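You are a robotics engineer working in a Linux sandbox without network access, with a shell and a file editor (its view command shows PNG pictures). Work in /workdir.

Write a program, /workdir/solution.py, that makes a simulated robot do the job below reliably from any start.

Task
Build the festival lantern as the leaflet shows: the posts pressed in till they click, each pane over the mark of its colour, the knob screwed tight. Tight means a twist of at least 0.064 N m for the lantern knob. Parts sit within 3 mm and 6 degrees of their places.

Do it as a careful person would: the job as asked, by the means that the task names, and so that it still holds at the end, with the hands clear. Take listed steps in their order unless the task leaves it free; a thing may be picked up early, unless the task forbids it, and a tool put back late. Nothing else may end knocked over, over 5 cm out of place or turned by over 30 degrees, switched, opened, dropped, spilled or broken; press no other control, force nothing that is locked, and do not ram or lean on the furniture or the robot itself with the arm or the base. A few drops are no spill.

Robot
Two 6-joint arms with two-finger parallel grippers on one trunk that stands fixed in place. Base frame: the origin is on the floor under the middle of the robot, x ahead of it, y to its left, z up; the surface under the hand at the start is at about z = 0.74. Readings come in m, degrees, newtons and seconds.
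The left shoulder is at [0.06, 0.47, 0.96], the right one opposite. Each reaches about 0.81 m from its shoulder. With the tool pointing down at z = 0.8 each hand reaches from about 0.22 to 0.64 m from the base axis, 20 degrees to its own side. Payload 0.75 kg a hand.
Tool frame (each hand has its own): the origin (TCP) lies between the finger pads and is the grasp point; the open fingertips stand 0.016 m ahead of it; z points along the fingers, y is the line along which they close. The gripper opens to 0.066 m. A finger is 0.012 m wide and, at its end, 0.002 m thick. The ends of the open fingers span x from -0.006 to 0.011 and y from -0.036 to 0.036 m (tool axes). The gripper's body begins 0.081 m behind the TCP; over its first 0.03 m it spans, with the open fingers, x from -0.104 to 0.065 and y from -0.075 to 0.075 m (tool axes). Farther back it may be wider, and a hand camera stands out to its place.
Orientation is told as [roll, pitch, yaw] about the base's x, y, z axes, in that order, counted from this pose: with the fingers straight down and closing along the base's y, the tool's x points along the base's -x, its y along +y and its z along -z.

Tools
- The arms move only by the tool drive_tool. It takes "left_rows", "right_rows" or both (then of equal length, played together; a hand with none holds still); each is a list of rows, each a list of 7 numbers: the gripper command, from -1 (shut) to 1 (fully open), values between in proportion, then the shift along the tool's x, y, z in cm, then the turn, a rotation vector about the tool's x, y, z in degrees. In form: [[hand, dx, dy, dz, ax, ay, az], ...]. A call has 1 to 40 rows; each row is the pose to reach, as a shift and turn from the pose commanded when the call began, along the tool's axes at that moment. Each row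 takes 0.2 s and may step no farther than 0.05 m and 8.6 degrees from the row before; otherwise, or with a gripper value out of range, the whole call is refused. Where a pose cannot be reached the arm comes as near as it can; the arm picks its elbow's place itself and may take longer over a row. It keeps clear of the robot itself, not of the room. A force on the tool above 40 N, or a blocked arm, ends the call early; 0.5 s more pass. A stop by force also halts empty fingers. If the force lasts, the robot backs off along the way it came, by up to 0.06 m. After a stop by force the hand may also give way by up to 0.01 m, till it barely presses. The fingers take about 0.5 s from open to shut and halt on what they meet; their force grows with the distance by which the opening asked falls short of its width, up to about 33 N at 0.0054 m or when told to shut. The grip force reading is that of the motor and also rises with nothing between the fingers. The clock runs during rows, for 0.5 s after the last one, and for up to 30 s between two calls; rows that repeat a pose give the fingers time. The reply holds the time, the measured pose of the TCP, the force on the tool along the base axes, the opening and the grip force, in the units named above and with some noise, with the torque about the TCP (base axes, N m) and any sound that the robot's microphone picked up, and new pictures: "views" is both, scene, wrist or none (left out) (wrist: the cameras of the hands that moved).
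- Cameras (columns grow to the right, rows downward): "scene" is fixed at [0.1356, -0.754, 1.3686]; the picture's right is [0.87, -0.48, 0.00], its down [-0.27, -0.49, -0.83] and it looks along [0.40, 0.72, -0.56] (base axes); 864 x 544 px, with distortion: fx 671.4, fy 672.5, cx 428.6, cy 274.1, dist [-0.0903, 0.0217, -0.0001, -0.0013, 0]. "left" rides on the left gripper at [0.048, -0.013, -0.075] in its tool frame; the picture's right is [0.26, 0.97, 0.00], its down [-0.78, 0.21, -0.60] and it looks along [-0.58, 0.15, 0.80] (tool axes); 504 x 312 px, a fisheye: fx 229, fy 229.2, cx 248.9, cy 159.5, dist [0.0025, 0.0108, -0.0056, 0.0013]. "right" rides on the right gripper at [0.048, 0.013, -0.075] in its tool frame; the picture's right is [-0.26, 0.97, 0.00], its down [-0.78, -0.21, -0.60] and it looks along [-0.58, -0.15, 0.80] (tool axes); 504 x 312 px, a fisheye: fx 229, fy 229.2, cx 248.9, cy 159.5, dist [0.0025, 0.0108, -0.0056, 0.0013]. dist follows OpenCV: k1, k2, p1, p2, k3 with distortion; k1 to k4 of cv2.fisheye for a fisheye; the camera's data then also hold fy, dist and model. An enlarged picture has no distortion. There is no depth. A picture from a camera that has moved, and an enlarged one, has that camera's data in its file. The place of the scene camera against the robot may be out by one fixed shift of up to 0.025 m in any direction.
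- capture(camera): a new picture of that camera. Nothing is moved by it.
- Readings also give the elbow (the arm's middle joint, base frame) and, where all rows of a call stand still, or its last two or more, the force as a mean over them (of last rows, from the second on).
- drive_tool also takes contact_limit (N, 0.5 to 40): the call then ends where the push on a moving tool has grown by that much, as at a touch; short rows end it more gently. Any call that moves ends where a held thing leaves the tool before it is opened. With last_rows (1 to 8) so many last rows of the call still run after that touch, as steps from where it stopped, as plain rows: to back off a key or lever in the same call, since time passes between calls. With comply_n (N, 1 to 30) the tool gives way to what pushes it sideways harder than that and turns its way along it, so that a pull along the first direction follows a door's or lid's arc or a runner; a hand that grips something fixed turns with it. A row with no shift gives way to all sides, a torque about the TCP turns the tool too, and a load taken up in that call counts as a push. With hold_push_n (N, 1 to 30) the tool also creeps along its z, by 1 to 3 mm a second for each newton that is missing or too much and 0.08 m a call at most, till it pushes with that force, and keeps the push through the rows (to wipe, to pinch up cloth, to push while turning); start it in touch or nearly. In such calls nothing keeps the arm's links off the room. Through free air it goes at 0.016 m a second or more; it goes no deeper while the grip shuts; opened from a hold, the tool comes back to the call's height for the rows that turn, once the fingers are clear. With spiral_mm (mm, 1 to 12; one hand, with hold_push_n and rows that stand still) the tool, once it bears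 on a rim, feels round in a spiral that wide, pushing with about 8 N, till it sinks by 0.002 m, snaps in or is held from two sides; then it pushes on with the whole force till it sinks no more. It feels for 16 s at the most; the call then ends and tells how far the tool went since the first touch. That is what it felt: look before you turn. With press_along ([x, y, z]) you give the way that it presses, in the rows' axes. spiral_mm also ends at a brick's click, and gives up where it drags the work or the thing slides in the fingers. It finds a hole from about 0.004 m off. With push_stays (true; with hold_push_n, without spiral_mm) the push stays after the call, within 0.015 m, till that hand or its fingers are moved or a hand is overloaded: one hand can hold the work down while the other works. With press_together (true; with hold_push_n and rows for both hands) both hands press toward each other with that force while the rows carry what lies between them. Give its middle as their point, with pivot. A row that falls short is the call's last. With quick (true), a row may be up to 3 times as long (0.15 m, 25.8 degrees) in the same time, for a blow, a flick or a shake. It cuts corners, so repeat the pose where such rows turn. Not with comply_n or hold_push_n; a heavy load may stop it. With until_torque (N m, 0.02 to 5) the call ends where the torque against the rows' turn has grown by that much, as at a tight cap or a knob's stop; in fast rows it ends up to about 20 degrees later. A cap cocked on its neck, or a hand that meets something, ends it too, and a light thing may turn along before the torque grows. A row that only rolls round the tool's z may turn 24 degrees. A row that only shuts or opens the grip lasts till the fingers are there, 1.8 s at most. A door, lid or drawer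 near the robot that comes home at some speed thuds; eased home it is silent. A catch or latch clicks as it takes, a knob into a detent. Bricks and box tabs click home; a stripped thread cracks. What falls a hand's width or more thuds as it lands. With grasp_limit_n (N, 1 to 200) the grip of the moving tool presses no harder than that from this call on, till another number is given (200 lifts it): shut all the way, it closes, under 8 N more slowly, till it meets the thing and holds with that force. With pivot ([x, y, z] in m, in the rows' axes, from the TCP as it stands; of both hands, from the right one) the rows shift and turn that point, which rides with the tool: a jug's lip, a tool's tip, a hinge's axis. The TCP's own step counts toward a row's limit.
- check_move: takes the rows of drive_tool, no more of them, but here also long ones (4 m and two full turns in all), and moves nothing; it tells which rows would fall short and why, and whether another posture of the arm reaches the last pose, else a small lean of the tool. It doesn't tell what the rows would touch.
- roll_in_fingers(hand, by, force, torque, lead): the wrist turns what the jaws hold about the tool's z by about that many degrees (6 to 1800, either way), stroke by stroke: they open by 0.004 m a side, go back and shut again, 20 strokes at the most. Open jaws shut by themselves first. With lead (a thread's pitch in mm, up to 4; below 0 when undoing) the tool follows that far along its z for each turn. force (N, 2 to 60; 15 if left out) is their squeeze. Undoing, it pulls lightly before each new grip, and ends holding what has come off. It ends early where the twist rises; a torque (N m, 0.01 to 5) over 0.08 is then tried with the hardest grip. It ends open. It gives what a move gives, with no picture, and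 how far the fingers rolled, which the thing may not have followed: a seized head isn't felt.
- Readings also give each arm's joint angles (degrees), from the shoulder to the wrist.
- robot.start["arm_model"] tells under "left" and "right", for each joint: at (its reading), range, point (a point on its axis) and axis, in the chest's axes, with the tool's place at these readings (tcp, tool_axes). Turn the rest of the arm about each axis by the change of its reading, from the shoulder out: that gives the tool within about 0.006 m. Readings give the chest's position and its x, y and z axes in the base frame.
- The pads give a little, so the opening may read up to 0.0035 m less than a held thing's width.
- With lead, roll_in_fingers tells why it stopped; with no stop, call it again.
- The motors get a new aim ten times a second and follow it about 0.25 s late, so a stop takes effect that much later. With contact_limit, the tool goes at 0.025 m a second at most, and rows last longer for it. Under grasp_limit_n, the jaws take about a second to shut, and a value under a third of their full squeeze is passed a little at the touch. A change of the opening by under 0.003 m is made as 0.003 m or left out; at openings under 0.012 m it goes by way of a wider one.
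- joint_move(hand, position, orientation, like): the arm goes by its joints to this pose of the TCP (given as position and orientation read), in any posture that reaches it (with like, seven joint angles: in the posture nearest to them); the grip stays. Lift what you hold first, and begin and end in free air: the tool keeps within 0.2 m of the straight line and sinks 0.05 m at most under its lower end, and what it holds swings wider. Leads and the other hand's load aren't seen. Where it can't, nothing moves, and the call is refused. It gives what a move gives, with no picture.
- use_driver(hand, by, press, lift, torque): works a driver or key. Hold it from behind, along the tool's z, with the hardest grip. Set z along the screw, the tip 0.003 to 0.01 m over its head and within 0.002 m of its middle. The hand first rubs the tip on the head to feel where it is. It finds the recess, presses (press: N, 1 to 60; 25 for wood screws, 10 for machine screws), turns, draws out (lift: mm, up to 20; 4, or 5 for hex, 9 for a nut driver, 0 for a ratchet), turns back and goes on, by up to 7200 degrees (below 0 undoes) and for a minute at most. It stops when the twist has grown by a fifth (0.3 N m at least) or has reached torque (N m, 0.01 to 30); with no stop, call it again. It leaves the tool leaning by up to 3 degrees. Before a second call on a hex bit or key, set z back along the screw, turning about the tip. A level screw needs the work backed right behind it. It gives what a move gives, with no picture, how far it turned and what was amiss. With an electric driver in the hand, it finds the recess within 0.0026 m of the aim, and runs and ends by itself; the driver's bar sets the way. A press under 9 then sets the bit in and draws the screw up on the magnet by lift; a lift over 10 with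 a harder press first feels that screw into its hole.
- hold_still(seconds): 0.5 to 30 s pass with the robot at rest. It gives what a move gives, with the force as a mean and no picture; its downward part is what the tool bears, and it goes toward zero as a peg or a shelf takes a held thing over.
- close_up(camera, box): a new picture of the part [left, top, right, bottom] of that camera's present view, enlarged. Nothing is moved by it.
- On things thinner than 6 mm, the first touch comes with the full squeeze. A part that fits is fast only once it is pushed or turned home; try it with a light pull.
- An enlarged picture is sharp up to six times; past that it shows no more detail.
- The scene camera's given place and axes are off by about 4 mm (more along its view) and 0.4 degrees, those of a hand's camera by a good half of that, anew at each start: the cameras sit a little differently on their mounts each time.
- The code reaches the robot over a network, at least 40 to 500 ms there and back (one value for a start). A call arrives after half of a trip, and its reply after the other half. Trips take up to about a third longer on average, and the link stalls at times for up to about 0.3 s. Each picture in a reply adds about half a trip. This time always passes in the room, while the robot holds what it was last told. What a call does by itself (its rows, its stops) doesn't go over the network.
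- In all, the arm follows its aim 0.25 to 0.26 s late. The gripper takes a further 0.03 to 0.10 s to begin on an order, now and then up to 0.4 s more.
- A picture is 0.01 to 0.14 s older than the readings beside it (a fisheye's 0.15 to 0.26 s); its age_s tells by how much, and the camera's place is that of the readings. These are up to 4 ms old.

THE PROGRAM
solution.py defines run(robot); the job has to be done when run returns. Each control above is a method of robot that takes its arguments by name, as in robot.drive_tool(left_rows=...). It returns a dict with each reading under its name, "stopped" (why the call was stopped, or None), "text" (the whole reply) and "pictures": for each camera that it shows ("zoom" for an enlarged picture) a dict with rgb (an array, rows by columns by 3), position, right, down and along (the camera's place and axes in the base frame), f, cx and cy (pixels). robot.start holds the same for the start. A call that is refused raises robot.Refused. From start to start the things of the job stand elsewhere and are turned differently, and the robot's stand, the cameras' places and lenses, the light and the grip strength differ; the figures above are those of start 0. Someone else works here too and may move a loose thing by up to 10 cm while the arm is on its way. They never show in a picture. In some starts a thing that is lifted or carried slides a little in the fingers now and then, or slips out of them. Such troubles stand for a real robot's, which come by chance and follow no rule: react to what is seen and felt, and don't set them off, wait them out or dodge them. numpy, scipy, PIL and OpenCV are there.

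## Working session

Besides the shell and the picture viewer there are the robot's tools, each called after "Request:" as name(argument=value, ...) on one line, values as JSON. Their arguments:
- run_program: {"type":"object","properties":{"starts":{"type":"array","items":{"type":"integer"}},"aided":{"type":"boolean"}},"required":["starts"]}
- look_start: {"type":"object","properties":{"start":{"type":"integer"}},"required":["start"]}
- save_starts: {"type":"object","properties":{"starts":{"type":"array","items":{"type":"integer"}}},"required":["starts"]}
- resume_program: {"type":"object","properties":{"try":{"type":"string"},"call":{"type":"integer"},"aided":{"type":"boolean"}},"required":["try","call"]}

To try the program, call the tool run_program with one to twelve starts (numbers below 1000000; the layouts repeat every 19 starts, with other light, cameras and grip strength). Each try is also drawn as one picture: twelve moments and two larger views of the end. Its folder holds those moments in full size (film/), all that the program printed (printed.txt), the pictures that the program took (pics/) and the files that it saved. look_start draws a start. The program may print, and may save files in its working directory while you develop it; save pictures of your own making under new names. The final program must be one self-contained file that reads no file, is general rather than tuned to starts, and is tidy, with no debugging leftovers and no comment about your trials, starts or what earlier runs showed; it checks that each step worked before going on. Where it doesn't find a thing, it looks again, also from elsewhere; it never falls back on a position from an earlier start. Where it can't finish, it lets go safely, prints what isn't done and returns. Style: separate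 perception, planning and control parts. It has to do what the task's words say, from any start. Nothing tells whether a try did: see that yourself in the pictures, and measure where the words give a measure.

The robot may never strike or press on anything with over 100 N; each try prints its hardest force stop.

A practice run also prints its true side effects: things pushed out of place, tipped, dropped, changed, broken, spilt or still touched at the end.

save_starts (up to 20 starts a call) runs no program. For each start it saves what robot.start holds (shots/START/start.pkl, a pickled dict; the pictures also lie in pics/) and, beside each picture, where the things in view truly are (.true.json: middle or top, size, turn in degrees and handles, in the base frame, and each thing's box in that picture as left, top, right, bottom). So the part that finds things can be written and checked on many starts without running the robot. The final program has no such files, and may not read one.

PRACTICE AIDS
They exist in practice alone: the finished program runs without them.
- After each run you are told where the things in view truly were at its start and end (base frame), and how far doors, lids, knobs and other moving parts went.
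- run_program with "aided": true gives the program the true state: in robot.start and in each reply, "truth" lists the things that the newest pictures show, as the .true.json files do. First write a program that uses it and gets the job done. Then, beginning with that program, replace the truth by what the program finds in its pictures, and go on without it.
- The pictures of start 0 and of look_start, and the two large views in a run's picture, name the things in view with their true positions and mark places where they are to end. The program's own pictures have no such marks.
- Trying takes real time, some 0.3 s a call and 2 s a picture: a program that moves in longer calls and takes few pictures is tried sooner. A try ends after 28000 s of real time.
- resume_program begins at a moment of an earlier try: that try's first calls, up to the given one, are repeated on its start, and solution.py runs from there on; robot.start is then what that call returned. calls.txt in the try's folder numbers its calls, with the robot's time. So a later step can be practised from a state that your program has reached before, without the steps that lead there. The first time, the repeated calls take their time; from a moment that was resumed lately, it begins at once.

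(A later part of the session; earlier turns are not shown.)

Request:
run_program(starts=[222,223,224,225,226,227,228,229,230,231,232,233])

```text
start 222: the program ran to its end; ended at 1215 s after 775 calls; force stops 0; side effects: none; picture: runs/045_start222/film.png
truly, at the start (base frame, m): lantern base middle [0.363, -0.008, 0.751], turned 40.0 degrees; electric candle middle [0.583, -0.184, 0.769], turned -52.0 degrees; pink lantern pane middle [0.463, 0.306, 0.796], turned -88.0 degrees; orange lantern pane middle [0.326, 0.3, 0.796], turned -88.0 degrees; teal lantern pane middle [0.509, 0.307, 0.796], turned -88.0 degrees; pink lantern pane middle [0.555, 0.309, 0.796], turned -88.0 degrees; orange lantern pane middle [0.417, 0.304, 0.796], turned -88.0 degrees; teal lantern pane middle [0.372, 0.302, 0.796], turned -88.0 degrees; lantern crown ring middle [0.362, -0.29, 0.757], turned -90.0 degrees; lantern dome middle [0.506, -0.304, 0.776], turned 168.0 degrees; lantern post middle [0.33, 0.18, 0.81], turned -88.0 degrees; lantern post middle [0.376, 0.182, 0.81], turned -88.0 degrees; lantern post middle [0.422, 0.184, 0.81], turned -88.0 degrees; lantern post middle [0.468, 0.186, 0.81], turned -88.0 degrees; lantern post middle [0.514, 0.187, 0.81], turned -88.0 degrees; lantern post middle [0.56, 0.189, 0.81], turned -88.0 degrees
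truly, at the end (base frame, m): lantern base middle [0.318, -0.01, 0.751], turned -156.0 degrees; pink lantern pane middle [0.285, -0.053, 0.814], turned 144.0 degrees; orange lantern pane middle [0.339, -0.059, 0.814], turned 24.0 degrees; teal lantern pane middle [0.264, -0.003, 0.814], turned -96.0 degrees; pink lantern pane middle [0.349, 0.034, 0.814], turned -36.0 degrees; orange lantern pane middle [0.296, 0.039, 0.814], turned 24.0 degrees; teal lantern pane middle [0.371, -0.015, 0.814], turned 84.0 degrees; lantern crown ring middle [0.317, -0.01, 0.873], turned -96.0 degrees; lantern dome middle [0.317, -0.012, 0.904], turned 96.0 degrees; lantern post middle [0.324, 0.052, 0.813], turned 24.0 degrees; lantern post middle [0.268, 0.027, 0.813], turned 24.0 degrees; lantern post middle [0.374, 0.015, 0.813], turned 23.0 degrees; lantern post middle [0.261, -0.034, 0.813], turned 23.0 degrees; lantern post middle [0.367, -0.046, 0.813], turned 24.0 degrees; lantern post middle [0.311, -0.071, 0.813], turned 85.0 degrees; lantern knob middle [0.317, -0.012, 0.938], turned -93.0 degrees
The lantern is built and its knob is tight.
left to do 0 ['562:stopped in row 8 (right hand): the held thing left the tool; the commanded pose is now the measured one']
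real 1866 s pics 189 cpu 96

start 223: the program ran to its end; ended at 1310 s after 699 calls; force stops 0; side effects: none; picture: runs/045_start223/film.png
truly, at the start (base frame, m): lantern base middle [0.425, -0.002, 0.751], turned 30.0 degrees; electric candle middle [0.686, -0.346, 0.769], turned 154.0 degrees; pink lantern pane middle [0.462, 0.315, 0.796], turned -99.0 degrees; orange lantern pane middle [0.325, 0.336, 0.796], turned -99.0 degrees; teal lantern pane middle [0.507, 0.308, 0.796], turned -99.0 degrees; pink lantern pane middle [0.553, 0.301, 0.796], turned -99.0 degrees; orange lantern pane middle [0.416, 0.322, 0.796], turned -99.0 degrees; teal lantern pane middle [0.371, 0.329, 0.796], turned -99.0 degrees; lantern crown ring middle [0.362, -0.29, 0.757], turned -90.0 degrees; lantern dome middle [0.498, -0.29, 0.776], turned -90.0 degrees; lantern post middle [0.307, 0.217, 0.81], turned -99.0 degrees; lantern post middle [0.353, 0.21, 0.81], turned -99.0 degrees; lantern post middle [0.398, 0.203, 0.81], turned -99.0 degrees; lantern post middle [0.444, 0.196, 0.81], turned -99.0 degrees; lantern post middle [0.489, 0.189, 0.81], turned -99.0 degrees; lantern post middle [0.535, 0.183, 0.81], turned -99.0 degrees
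truly, at the end (base frame, m): lantern base middle [0.313, -0.018, 0.751], turned -157.0 degrees; pink lantern pane middle [0.28, -0.061, 0.814], turned 142.0 degrees; orange lantern pane middle [0.334, -0.068, 0.814], turned -157.0 degrees; teal lantern pane middle [0.259, -0.011, 0.814], turned -97.0 degrees; pink lantern pane middle [0.345, 0.025, 0.814], turned -38.0 degrees; orange lantern pane middle [0.293, 0.032, 0.814], turned 22.0 degrees; teal lantern pane middle [0.366, -0.025, 0.814], turned 83.0 degrees; lantern crown ring middle [0.313, -0.019, 0.873], turned -37.0 degrees; lantern dome middle [0.312, -0.02, 0.904], turned -170.0 degrees; lantern post middle [0.264, 0.02, 0.813], turned 23.0 degrees; lantern post middle [0.321, 0.043, 0.813], turned 24.0 degrees; lantern post middle [0.256, -0.042, 0.813], turned 23.0 degrees; lantern post middle [0.37, 0.006, 0.813], turned 22.0 degrees; lantern post middle [0.305, -0.08, 0.813], turned 23.0 degrees; lantern post middle [0.362, -0.056, 0.813], turned 22.0 degrees; lantern knob middle [0.312, -0.02, 0.938], turned 81.0 degrees
The lantern is built and its knob is tight.
left to do 0 []
real 1882 s pics 176 cpu 95

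start 224: the program ran to its end; ended at 1131 s after 678 calls; force stops 0; side effects: none; picture: runs/045_start224/film.png
truly, at the start (base frame, m): lantern base middle [0.446, 0.049, 0.751], turned 176.0 degrees; electric candle middle [0.58, -0.139, 0.769], turned -96.0 degrees; pink lantern pane middle [0.48, 0.385, 0.796], turned -98.0 degrees; orange lantern pane middle [0.343, 0.404, 0.796], turned -98.0 degrees; teal lantern pane middle [0.525, 0.379, 0.796], turned -98.0 degrees; pink lantern pane middle [0.571, 0.373, 0.796], turned -98.0 degrees; orange lantern pane middle [0.434, 0.391, 0.796], turned -98.0 degrees; teal lantern pane middle [0.389, 0.398, 0.796], turned -98.0 degrees; lantern crown ring middle [0.362, -0.24, 0.757], turned -90.0 degrees; lantern dome middle [0.498, -0.24, 0.776], turned -90.0 degrees; lantern post middle [0.327, 0.285, 0.81], turned -98.0 degrees; lantern post middle [0.373, 0.279, 0.81], turned -98.0 degrees; lantern post middle [0.418, 0.273, 0.81], turned -98.0 degrees; lantern post middle [0.464, 0.266, 0.81], turned -98.0 degrees; lantern post middle [0.51, 0.26, 0.81], turned -98.0 degrees; lantern post middle [0.555, 0.254, 0.81], turned -98.0 degrees
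truly, at the end (base frame, m): lantern base middle [0.314, -0.007, 0.751], turned 23.0 degrees; electric candle middle [0.314, -0.007, 0.785], turned 107.0 degrees; pink lantern pane middle [0.281, -0.05, 0.814], turned 143.0 degrees; orange lantern pane middle [0.335, -0.057, 0.814], turned 23.0 degrees; teal lantern pane middle [0.261, -0.001, 0.814], turned -97.0 degrees; orange lantern pane middle [0.293, 0.042, 0.814], turned 23.0 degrees; teal lantern pane middle [0.368, -0.013, 0.814], turned 84.0 degrees; lantern crown ring middle [0.314, -0.008, 0.873], turned -37.0 degrees; lantern dome middle [0.314, -0.01, 0.904], turned -61.0 degrees; lantern post middle [0.321, 0.054, 0.813], turned 23.0 degrees; lantern post middle [0.264, 0.03, 0.813], turned 24.0 degrees; lantern post middle [0.257, -0.032, 0.813], turned 23.0 degrees; lantern post middle [0.371, 0.017, 0.813], turned 23.0 degrees; lantern post middle [0.307, -0.069, 0.813], turned 24.0 degrees; lantern post middle [0.364, -0.044, 0.813], turned 23.0 degrees; lantern knob middle [0.314, -0.01, 0.938], turned 32.0 degrees
The lantern is built and its knob is tight.
left to do 0 []
real 1670 s pics 163 cpu 85

start 225: the program ran to its end; ended at 1068 s after 676 calls; force stops 0; side effects: none; picture: runs/045_start225/film.png
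truly, at the start (base frame, m): lantern base middle [0.274, -0.092, 0.751], turned 178.0 degrees; electric candle middle [0.484, -0.224, 0.769], turned -169.0 degrees; pink lantern pane middle [0.37, 0.288, 0.796], turned -95.0 degrees; orange lantern pane middle [0.232, 0.3, 0.796], turned -95.0 degrees; teal lantern pane middle [0.416, 0.284, 0.796], turned -95.0 degrees; pink lantern pane middle [0.461, 0.28, 0.796], turned -95.0 degrees; orange lantern pane middle [0.324, 0.292, 0.796], turned -95.0 degrees; teal lantern pane middle [0.278, 0.296, 0.796], turned -95.0 degrees; lantern crown ring middle [0.262, -0.34, 0.757], turned -90.0 degrees; lantern dome middle [0.333, -0.512, 0.772], turned 87.0 degrees; lantern post middle [0.222, 0.181, 0.81], turned -95.0 degrees; lantern post middle [0.268, 0.177, 0.81], turned -95.0 degrees; lantern post middle [0.314, 0.173, 0.81], turned -95.0 degrees; lantern post middle [0.359, 0.169, 0.81], turned -95.0 degrees; lantern post middle [0.405, 0.165, 0.81], turned -95.0 degrees; lantern post middle [0.451, 0.161, 0.81], turned -95.0 degrees
truly, at the end (base frame, m): lantern base middle [0.293, -0.03, 0.751], turned 22.0 degrees; pink lantern pane middle [0.259, -0.072, 0.814], turned 143.0 degrees; orange lantern pane middle [0.313, -0.08, 0.814], turned -158.0 degrees; teal lantern pane middle [0.24, -0.022, 0.814], turned -98.0 degrees; pink lantern pane middle [0.326, 0.012, 0.814], turned -38.0 degrees; orange lantern pane middle [0.272, 0.02, 0.814], turned 22.0 degrees; teal lantern pane middle [0.346, -0.038, 0.814], turned 82.0 degrees; lantern crown ring middle [0.293, -0.03, 0.873], turned -98.0 degrees; lantern dome middle [0.293, -0.032, 0.904], turned 142.0 degrees; lantern post middle [0.244, 0.009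, 0.813], turned 22.0 degrees; lantern post middle [0.302, 0.032, 0.813], turned 22.0 degrees; lantern post middle [0.235, -0.053, 0.813], turned 22.0 degrees; lantern post middle [0.35, -0.006, 0.813], turned 22.0 degrees; lantern post middle [0.284, -0.091, 0.813], turned 21.0 degrees; lantern post middle [0.342, -0.068, 0.813], turned 82.0 degrees; lantern knob middle [0.293, -0.032, 0.938], turned 124.0 degrees
The lantern is built and its knob is tight.
left to do 0 []
real 1578 s pics 163 cpu 87

start 226: the program ran to its end; ended at 1234 s after 700 calls; force stops 0; side effects: none; picture: runs/045_start226/film.png
truly, at the start (base frame, m): lantern base middle [0.355, -0.099, 0.751], turned 87.0 degrees; electric candle middle [0.397, -0.257, 0.773], turned -108.0 degrees; pink lantern pane middle [0.361, 0.26, 0.796], turned -95.0 degrees; orange lantern pane middle [0.224, 0.271, 0.796], turned -95.0 degrees; teal lantern pane middle [0.407, 0.257, 0.796], turned -95.0 degrees; pink lantern pane middle [0.453, 0.253, 0.796], turned -95.0 degrees; orange lantern pane middle [0.315, 0.264, 0.796], turned -95.0 degrees; teal lantern pane middle [0.27, 0.268, 0.796], turned -95.0 degrees; lantern crown ring middle [0.262, -0.34, 0.757], turned -90.0 degrees; lantern dome middle [0.411, -0.365, 0.777], turned 117.0 degrees; lantern post middle [0.214, 0.152, 0.81], turned -95.0 degrees; lantern post middle [0.26, 0.148, 0.81], turned -95.0 degrees; lantern post middle [0.306, 0.144, 0.81], turned -95.0 degrees; lantern post middle [0.352, 0.141, 0.81], turned -95.0 degrees; lantern post middle [0.397, 0.137, 0.81], turned -95.0 degrees; lantern post middle [0.443, 0.133, 0.81], turned -95.0 degrees
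truly, at the end (base frame, m): lantern base middle [0.319, -0.022, 0.751], turned -160.0 degrees; electric candle middle [0.319, -0.022, 0.783], turned 132.0 degrees; pink lantern pane middle [0.285, -0.063, 0.814], turned 140.0 degrees; orange lantern pane middle [0.338, -0.072, 0.814], turned -160.0 degrees; teal lantern pane middle [0.266, -0.012, 0.814], turned -100.0 degrees; pink lantern pane middle [0.353, 0.02, 0.814], turned -40.0 degrees; orange lantern pane middle [0.3, 0.029, 0.814], turned 20.0 degrees; teal lantern pane middle [0.372, -0.031, 0.814], turned 81.0 degrees; lantern crown ring middle [0.319, -0.022, 0.873], turned -100.0 degrees; lantern dome middle [0.319, -0.024, 0.904], turned 131.0 degrees; lantern post middle [0.272, 0.018, 0.813], turned 21.0 degrees; lantern post middle [0.33, 0.04, 0.813], turned 21.0 degrees; lantern post middle [0.261, -0.043, 0.813], turned 20.0 degrees; lantern post middle [0.378, 0.0, 0.813], turned 20.0 degrees; lantern post middle [0.309, -0.083, 0.813], turned 20.0 degrees; lantern post middle [0.367, -0.061, 0.813], turned 80.0 degrees
The lantern is built and its knob is tight.
left to do 0 []
real 1823 s pics 170 cpu 95

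start 227: the program ran to its end; ended at 1386 s after 722 calls; force stops 0; side effects: none; picture: runs/045_start227/film.png
truly, at the start (base frame, m): lantern base middle [0.366, -0.164, 0.751], turned -58.0 degrees; electric candle middle [0.58, -0.4, 0.769], turned 96.0 degrees; pink lantern pane middle [0.388, 0.165, 0.796], turned -90.0 degrees; orange lantern pane middle [0.25, 0.165, 0.796], turned -90.0 degrees; teal lantern pane middle [0.434, 0.165, 0.796], turned -90.0 degrees; pink lantern pane middle [0.48, 0.165, 0.796], turned -90.0 degrees; orange lantern pane middle [0.342, 0.165, 0.796], turned -90.0 degrees; teal lantern pane middle [0.296, 0.165, 0.796], turned -90.0 degrees; lantern crown ring middle [0.312, -0.44, 0.757], turned -90.0 degrees; lantern dome middle [0.448, -0.44, 0.776], turned -90.0 degrees; lantern post middle [0.25, 0.045, 0.81], turned -90.0 degrees; lantern post middle [0.296, 0.045, 0.81], turned -90.0 degrees; lantern post middle [0.342, 0.045, 0.81], turned -90.0 degrees; lantern post middle [0.388, 0.045, 0.81], turned -90.0 degrees; lantern post middle [0.434, 0.045, 0.81], turned -90.0 degrees; lantern post middle [0.48, 0.045, 0.81], turned -90.0 degrees
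truly, at the end (base frame, m): lantern base middle [0.284, -0.093, 0.751], turned 56.0 degrees; pink lantern pane middle [0.28, -0.147, 0.814], turned 176.0 degrees; orange lantern pane middle [0.329, -0.123, 0.814], turned 57.0 degrees; teal lantern pane middle [0.236, -0.117, 0.814], turned -64.0 degrees; pink lantern pane middle [0.287, -0.039, 0.814], turned -4.0 degrees; orange lantern pane middle [0.239, -0.063, 0.814], turned -124.0 degrees; teal lantern pane middle [0.332, -0.07, 0.814], turned 115.0 degrees; lantern crown ring middle [0.284, -0.094, 0.873], turned -64.0 degrees; lantern dome middle [0.284, -0.096, 0.904], turned -87.0 degrees; lantern post middle [0.257, -0.038, 0.813], turned -64.0 degrees; lantern post middle [0.319, -0.042, 0.813], turned 56.0 degrees; lantern post middle [0.222, -0.089, 0.813], turned 117.0 degrees; lantern post middle [0.346, -0.098, 0.813], turned -3.0 degrees; lantern post middle [0.249, -0.145, 0.813], turned 56.0 degrees; lantern post middle [0.311, -0.149, 0.813], turned 116.0 degrees; lantern knob middle [0.284, -0.096, 0.938], turned -87.0 degrees
The lantern is built and its knob is tight.
left to do 0 ['550:stopped in row 4 (right hand): the held thing left the tool; the commanded pose is now the measured one']
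real 1918 s pics 180 cpu 96

start 228: the program ran to its end; ended at 1450 s after 778 calls; force stops 0; side effects: none; picture: runs/045_start228/film.png
truly, at the start (base frame, m): lantern base middle [0.466, 0.047, 0.751], turned -140.0 degrees; electric candle middle [0.555, -0.152, 0.773], turned -90.0 degrees; pink lantern pane middle [0.514, 0.369, 0.796], turned -92.0 degrees; orange lantern pane middle [0.376, 0.373, 0.796], turned -92.0 degrees; teal lantern pane middle [0.56, 0.367, 0.796], turned -92.0 degrees; pink lantern pane middle [0.606, 0.366, 0.796], turned -92.0 degrees; orange lantern pane middle [0.468, 0.37, 0.796], turned -92.0 degrees; teal lantern pane middle [0.422, 0.371, 0.796], turned -92.0 degrees; lantern crown ring middle [0.412, -0.24, 0.757], turned -90.0 degrees; lantern dome middle [0.556, -0.291, 0.776], turned 67.0 degrees; lantern post middle [0.373, 0.253, 0.81], turned -92.0 degrees; lantern post middle [0.419, 0.251, 0.81], turned -92.0 degrees; lantern post middle [0.465, 0.25, 0.81], turned -92.0 degrees; lantern post middle [0.511, 0.249, 0.81], turned -92.0 degrees; lantern post middle [0.603, 0.246, 0.81], turned -92.0 degrees; lantern knob middle [0.524, -0.389, 0.754], turned -70.0 degrees
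truly, at the end (base frame, m): lantern base middle [0.341, -0.023, 0.751], turned 27.0 degrees; pink lantern pane middle [0.311, -0.068, 0.814], turned 147.0 degrees; orange lantern pane middle [0.365, -0.071, 0.814], turned 27.0 degrees; teal lantern pane middle [0.287, -0.019, 0.814], turned -93.0 degrees; orange lantern pane middle [0.317, 0.025, 0.814], turned -153.0 degrees; teal lantern pane middle [0.395, -0.026, 0.814], turned 87.0 degrees; lantern crown ring middle [0.341, -0.024, 0.873], turned -93.0 degrees; lantern dome middle [0.341, -0.025, 0.904], turned 66.0 degrees; lantern post middle [0.345, 0.039, 0.813], turned 27.0 degrees; lantern post middle [0.289, 0.011, 0.813], turned 27.0 degrees; lantern post middle [0.285, -0.051, 0.813], turned 25.0 degrees; lantern post middle [0.396, 0.005, 0.813], turned 29.0 degrees; lantern post middle [0.393, -0.057, 0.813], turned 25.0 degrees; lantern post middle [0.337, -0.085, 0.813], turned 26.0 degrees; lantern knob middle [0.341, -0.025, 0.938], turned -132.0 degrees; blue post tray middle [0.486, 0.324, 0.753], turned -91.0 degrees
The lantern is built and its knob is tight.
left to do 0 []
real 2037 s pics 181 cpu 97

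start 229: the program ran to its end; ended at 1167 s after 685 calls; force stops 0; side effects: none; picture: runs/045_start229/film.png
truly, at the start (base frame, m): lantern base middle [0.367, 0.059, 0.751], turned 34.0 degrees; electric candle middle [0.48, -0.152, 0.773], turned 18.0 degrees; pink lantern pane middle [0.398, 0.374, 0.796], turned -84.0 degrees; orange lantern pane middle [0.261, 0.36, 0.796], turned -84.0 degrees; teal lantern pane middle [0.444, 0.378, 0.796], turned -84.0 degrees; pink lantern pane middle [0.49, 0.383, 0.796], turned -84.0 degrees; orange lantern pane middle [0.352, 0.369, 0.796], turned -84.0 degrees; teal lantern pane middle [0.307, 0.364, 0.796], turned -84.0 degrees; lantern crown ring middle [0.312, -0.24, 0.757], turned -90.0 degrees; lantern dome middle [0.457, -0.282, 0.777], turned 27.0 degrees; lantern post middle [0.273, 0.241, 0.81], turned -84.0 degrees; lantern post middle [0.318, 0.245, 0.81], turned -84.0 degrees; lantern post middle [0.364, 0.25, 0.81], turned -84.0 degrees; lantern post middle [0.41, 0.254, 0.81], turned -84.0 degrees; lantern post middle [0.456, 0.259, 0.81], turned -84.0 degrees; lantern post middle [0.501, 0.263, 0.81], turned -84.0 degrees
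truly, at the end (base frame, m): lantern base middle [0.303, -0.007, 0.751], turned -157.0 degrees; pink lantern pane middle [0.27, -0.049, 0.814], turned 143.0 degrees; orange lantern pane middle [0.323, -0.056, 0.814], turned -156.0 degrees; teal lantern pane middle [0.249, 0.001, 0.814], turned -97.0 degrees; pink lantern pane middle [0.335, 0.037, 0.814], turned -36.0 degrees; orange lantern pane middle [0.282, 0.042, 0.814], turned 23.0 degrees; teal lantern pane middle [0.356, -0.013, 0.814], turned 84.0 degrees; lantern crown ring middle [0.302, -0.007, 0.873], turned -37.0 degrees; lantern dome middle [0.301, -0.007, 0.904], turned -97.0 degrees; lantern post middle [0.253, 0.031, 0.813], turned 23.0 degrees; lantern post middle [0.311, 0.055, 0.813], turned 22.0 degrees; lantern post middle [0.246, -0.031, 0.813], turned 23.0 degrees; lantern post middle [0.36, 0.017, 0.813], turned 22.0 degrees; lantern post middle [0.295, -0.068, 0.813], turned 23.0 degrees; lantern post middle [0.352, -0.044, 0.813], turned 82.0 degrees; lantern knob middle [0.301, -0.007, 0.938], turned 167.0 degrees
The lantern is built and its knob is tight.
left to do 0 []
real 1725 s pics 161 cpu 85

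start 230: the program ran to its end; ended at 1259 s after 692 calls; force stops 0; side effects: none; picture: runs/045_start230/film.png
truly, at the start (base frame, m): lantern base middle [0.372, -0.033, 0.751], turned -175.0 degrees; electric candle middle [0.586, -0.356, 0.769], turned -114.0 degrees; pink lantern pane middle [0.401, 0.279, 0.796], turned -85.0 degrees; orange lantern pane middle [0.263, 0.266, 0.796], turned -85.0 degrees; teal lantern pane middle [0.446, 0.284, 0.796], turned -85.0 degrees; pink lantern pane middle [0.492, 0.288, 0.796], turned -85.0 degrees; orange lantern pane middle [0.355, 0.275, 0.796], turned -85.0 degrees; teal lantern pane middle [0.309, 0.271, 0.796], turned -85.0 degrees; lantern crown ring middle [0.312, -0.34, 0.757], turned -90.0 degrees; lantern dome middle [0.448, -0.34, 0.776], turned -90.0 degrees; lantern post middle [0.274, 0.147, 0.81], turned -85.0 degrees; lantern post middle [0.32, 0.151, 0.81], turned -85.0 degrees; lantern post middle [0.366, 0.156, 0.81], turned -85.0 degrees; lantern post middle [0.412, 0.16, 0.81], turned -85.0 degrees; lantern post middle [0.458, 0.164, 0.81], turned -85.0 degrees; lantern post middle [0.503, 0.168, 0.81], turned -85.0 degrees
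truly, at the end (base frame, m): lantern base middle [0.319, -0.013, 0.751], turned 25.0 degrees; pink lantern pane middle [0.288, -0.058, 0.814], turned 145.0 degrees; orange lantern pane middle [0.342, -0.062, 0.814], turned -154.0 degrees; teal lantern pane middle [0.266, -0.008, 0.814], turned -95.0 degrees; pink lantern pane middle [0.35, 0.03, 0.814], turned -35.0 degrees; orange lantern pane middle [0.296, 0.035, 0.814], turned 25.0 degrees; teal lantern pane middle [0.372, -0.018, 0.814], turned 85.0 degrees; lantern crown ring middle [0.319, -0.014, 0.873], turned -35.0 degrees; lantern dome middle [0.318, -0.016, 0.904], turned -65.0 degrees; lantern post middle [0.268, 0.022, 0.813], turned 25.0 degrees; lantern post middle [0.324, 0.048, 0.813], turned 27.0 degrees; lantern post middle [0.263, -0.04, 0.813], turned 24.0 degrees; lantern post middle [0.375, 0.013, 0.813], turned 24.0 degrees; lantern post middle [0.313, -0.075, 0.813], turned 25.0 degrees; lantern post middle [0.37, -0.049, 0.813], turned 85.0 degrees; lantern knob middle [0.318, -0.016, 0.938], turned 70.0 degrees
The lantern is built and its knob is tight.
left to do 0 []
real 1779 s pics 161 cpu 85

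start 231: the program ran to its end; ended at 1213 s after 672 calls; force stops 0; side effects: none; picture: runs/045_start231/film.png
truly, at the start (base frame, m): lantern base middle [0.363, 0.005, 0.751], turned 29.0 degrees; electric candle middle [0.669, -0.266, 0.769], turned 64.0 degrees; pink lantern pane middle [0.459, 0.331, 0.796], turned -94.0 degrees; orange lantern pane middle [0.321, 0.34, 0.796], turned -94.0 degrees; teal lantern pane middle [0.504, 0.328, 0.796], turned -94.0 degrees; pink lantern pane middle [0.55, 0.325, 0.796], turned -94.0 degrees; orange lantern pane middle [0.413, 0.334, 0.796], turned -94.0 degrees; teal lantern pane middle [0.367, 0.337, 0.796], turned -94.0 degrees; lantern crown ring middle [0.362, -0.29, 0.757], turned -90.0 degrees; lantern dome middle [0.498, -0.29, 0.776], turned -90.0 degrees; lantern post middle [0.313, 0.22, 0.81], turned -94.0 degrees; lantern post middle [0.359, 0.217, 0.81], turned -94.0 degrees; lantern post middle [0.405, 0.214, 0.81], turned -94.0 degrees; lantern post middle [0.451, 0.211, 0.81], turned -94.0 degrees; lantern post middle [0.497, 0.208, 0.81], turned -94.0 degrees; lantern post middle [0.543, 0.206, 0.81], turned -94.0 degrees
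truly, at the end (base frame, m): lantern base middle [0.329, -0.013, 0.751], turned -158.0 degrees; pink lantern pane middle [0.296, -0.056, 0.814], turned 142.0 degrees; orange lantern pane middle [0.349, -0.063, 0.814], turned -157.0 degrees; teal lantern pane middle [0.276, -0.006, 0.814], turned -98.0 degrees; pink lantern pane middle [0.362, 0.03, 0.814], turned -38.0 degrees; orange lantern pane middle [0.309, 0.037, 0.814], turned 22.0 degrees; teal lantern pane middle [0.382, -0.021, 0.814], turned 83.0 degrees; lantern crown ring middle [0.329, -0.014, 0.873], turned -38.0 degrees; lantern dome middle [0.329, -0.016, 0.904], turned -70.0 degrees; lantern post middle [0.28, 0.025, 0.813], turned 22.0 degrees; lantern post middle [0.337, 0.048, 0.813], turned 22.0 degrees; lantern post middle [0.272, -0.037, 0.813], turned 23.0 degrees; lantern post middle [0.386, 0.01, 0.813], turned 22.0 degrees; lantern post middle [0.321, -0.075, 0.813], turned 21.0 degrees; lantern post middle [0.378, -0.051, 0.813], turned 21.0 degrees; lantern knob middle [0.329, -0.016, 0.938], turned 156.0 degrees
The lantern is built and its knob is tight.
left to do 0 []
real 1740 s pics 163 cpu 85

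start 232: the program ran to its end; ended at 1068 s after 676 calls; force stops 0; side effects: none; picture: runs/045_start232/film.png
truly, at the start (base frame, m): lantern base middle [0.314, 0.054, 0.751], turned -107.0 degrees; electric candle middle [0.535, -0.259, 0.769], turned 61.0 degrees; pink lantern pane middle [0.364, 0.379, 0.796], turned -94.0 degrees; orange lantern pane middle [0.226, 0.39, 0.796], turned -94.0 degrees; teal lantern pane middle [0.41, 0.376, 0.796], turned -94.0 degrees; pink lantern pane middle [0.456, 0.372, 0.796], turned -94.0 degrees; orange lantern pane middle [0.318, 0.383, 0.796], turned -94.0 degrees; teal lantern pane middle [0.272, 0.386, 0.796], turned -94.0 degrees; lantern crown ring middle [0.262, -0.24, 0.757], turned -90.0 degrees; lantern dome middle [0.398, -0.24, 0.776], turned -90.0 degrees; lantern post middle [0.217, 0.27, 0.81], turned -94.0 degrees; lantern post middle [0.263, 0.266, 0.81], turned -94.0 degrees; lantern post middle [0.309, 0.263, 0.81], turned -94.0 degrees; lantern post middle [0.355, 0.259, 0.81], turned -94.0 degrees; lantern post middle [0.401, 0.256, 0.81], turned -94.0 degrees; lantern post middle [0.447, 0.252, 0.81], turned -94.0 degrees
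truly, at the end (base frame, m): lantern base middle [0.291, -0.004, 0.751], turned 22.0 degrees; pink lantern pane middle [0.258, -0.047, 0.814], turned 143.0 degrees; orange lantern pane middle [0.311, -0.054, 0.814], turned 23.0 degrees; teal lantern pane middle [0.237, 0.004, 0.814], turned -98.0 degrees; pink lantern pane middle [0.323, 0.038, 0.814], turned -38.0 degrees; orange lantern pane middle [0.27, 0.046, 0.814], turned 22.0 degrees; teal lantern pane middle [0.344, -0.012, 0.814], turned 82.0 degrees; lantern crown ring middle [0.291, -0.005, 0.873], turned -98.0 degrees; lantern dome middle [0.291, -0.007, 0.904], turned -93.0 degrees; lantern post middle [0.299, 0.057, 0.813], turned 22.0 degrees; lantern post middle [0.242, 0.034, 0.813], turned 22.0 degrees; lantern post middle [0.348, 0.019, 0.813], turned 22.0 degrees; lantern post middle [0.233, -0.028, 0.813], turned 22.0 degrees; lantern post middle [0.34, -0.042, 0.813], turned 22.0 degrees; lantern post middle [0.282, -0.066, 0.813], turned 22.0 degrees; lantern knob middle [0.291, -0.007, 0.938], turned -36.0 degrees
The lantern is built and its knob is tight.
left to do 0 []
real 1597 s pics 160 cpu 85

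start 233: the program ran to its end; ended at 1318 s after 674 calls; force stops 0; side effects: none; picture: runs/045_start233/film.png
truly, at the start (base frame, m): lantern base middle [0.35, -0.199, 0.751], turned -19.0 degrees; electric candle middle [0.64, -0.401, 0.769], turned -81.0 degrees; pink lantern pane middle [0.405, 0.183, 0.796], turned -88.0 degrees; orange lantern pane middle [0.267, 0.178, 0.796], turned -88.0 degrees; teal lantern pane middle [0.451, 0.185, 0.796], turned -88.0 degrees; pink lantern pane middle [0.497, 0.186, 0.796], turned -88.0 degrees; orange lantern pane middle [0.359, 0.181, 0.796], turned -88.0 degrees; teal lantern pane middle [0.313, 0.18, 0.796], turned -88.0 degrees; lantern crown ring middle [0.312, -0.44, 0.757], turned -90.0 degrees; lantern dome middle [0.448, -0.44, 0.776], turned -90.0 degrees; lantern post middle [0.271, 0.058, 0.81], turned -88.0 degrees; lantern post middle [0.317, 0.06, 0.81], turned -88.0 degrees; lantern post middle [0.363, 0.061, 0.81], turned -88.0 degrees; lantern post middle [0.409, 0.063, 0.81], turned -88.0 degrees; lantern post middle [0.455, 0.065, 0.81], turned -88.0 degrees; lantern post middle [0.501, 0.066, 0.81], turned -88.0 degrees
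truly, at the end (base frame, m): lantern base middle [0.287, -0.076, 0.751], turned -125.0 degrees; pink lantern pane middle [0.284, -0.13, 0.814], turned 175.0 degrees; orange lantern pane middle [0.332, -0.107, 0.814], turned 55.0 degrees; teal lantern pane middle [0.239, -0.099, 0.814], turned -65.0 degrees; pink lantern pane middle [0.293, -0.023, 0.814], turned -5.0 degrees; orange lantern pane middle [0.244, -0.045, 0.814], turned -125.0 degrees; teal lantern pane middle [0.336, -0.054, 0.814], turned 115.0 degrees; lantern crown ring middle [0.287, -0.077, 0.873], turned -65.0 degrees; lantern dome middle [0.288, -0.079, 0.904], turned -83.0 degrees; lantern post middle [0.261, -0.02, 0.813], turned -65.0 degrees; lantern post middle [0.226, -0.071, 0.813], turned 116.0 degrees; lantern post middle [0.323, -0.026, 0.813], turned 55.0 degrees; lantern post middle [0.252, -0.127, 0.813], turned 55.0 degrees; lantern post middle [0.349, -0.082, 0.813], turned -5.0 degrees; lantern post middle [0.314, -0.133, 0.813], turned 55.0 degrees; lantern knob middle [0.288, -0.079, 0.938], turned -65.0 degrees
The lantern is built and its knob is tight.
left to do 0 []
real 1867 s pics 165 cpu 93
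```

```bash
cd /workdir && cat dev/build.sh && wc -l dev/src/* && ls
```

```text
#!/bin/bash
# build.sh [extra files] -> dev build ; build.sh final -> clean build.  Always writes dev/sol.py (importable, no hooks)
cd /workdir/dev
cat src/*.py > sol.py
if [ "$1" = final ]; then cp sol.py ../solution.py; else cat sol.py hooks.py "$@" > ../solution.py; fi
python3 -c "import ast;ast.parse(open('/workdir/solution.py').read())" && wc -l ../solution.py
   175 dev/src/a_geometry.py
   327 dev/src/b_shapes.py
   325 dev/src/c_vision.py
   186 dev/src/d_chain.py
   413 dev/src/e_world.py
   269 dev/src/f_arm.py
   254 dev/src/g_look.py
   557 dev/src/h_job.py
  2506 total
dev
pics
runs
shots
solution.py
start0
tmp
```

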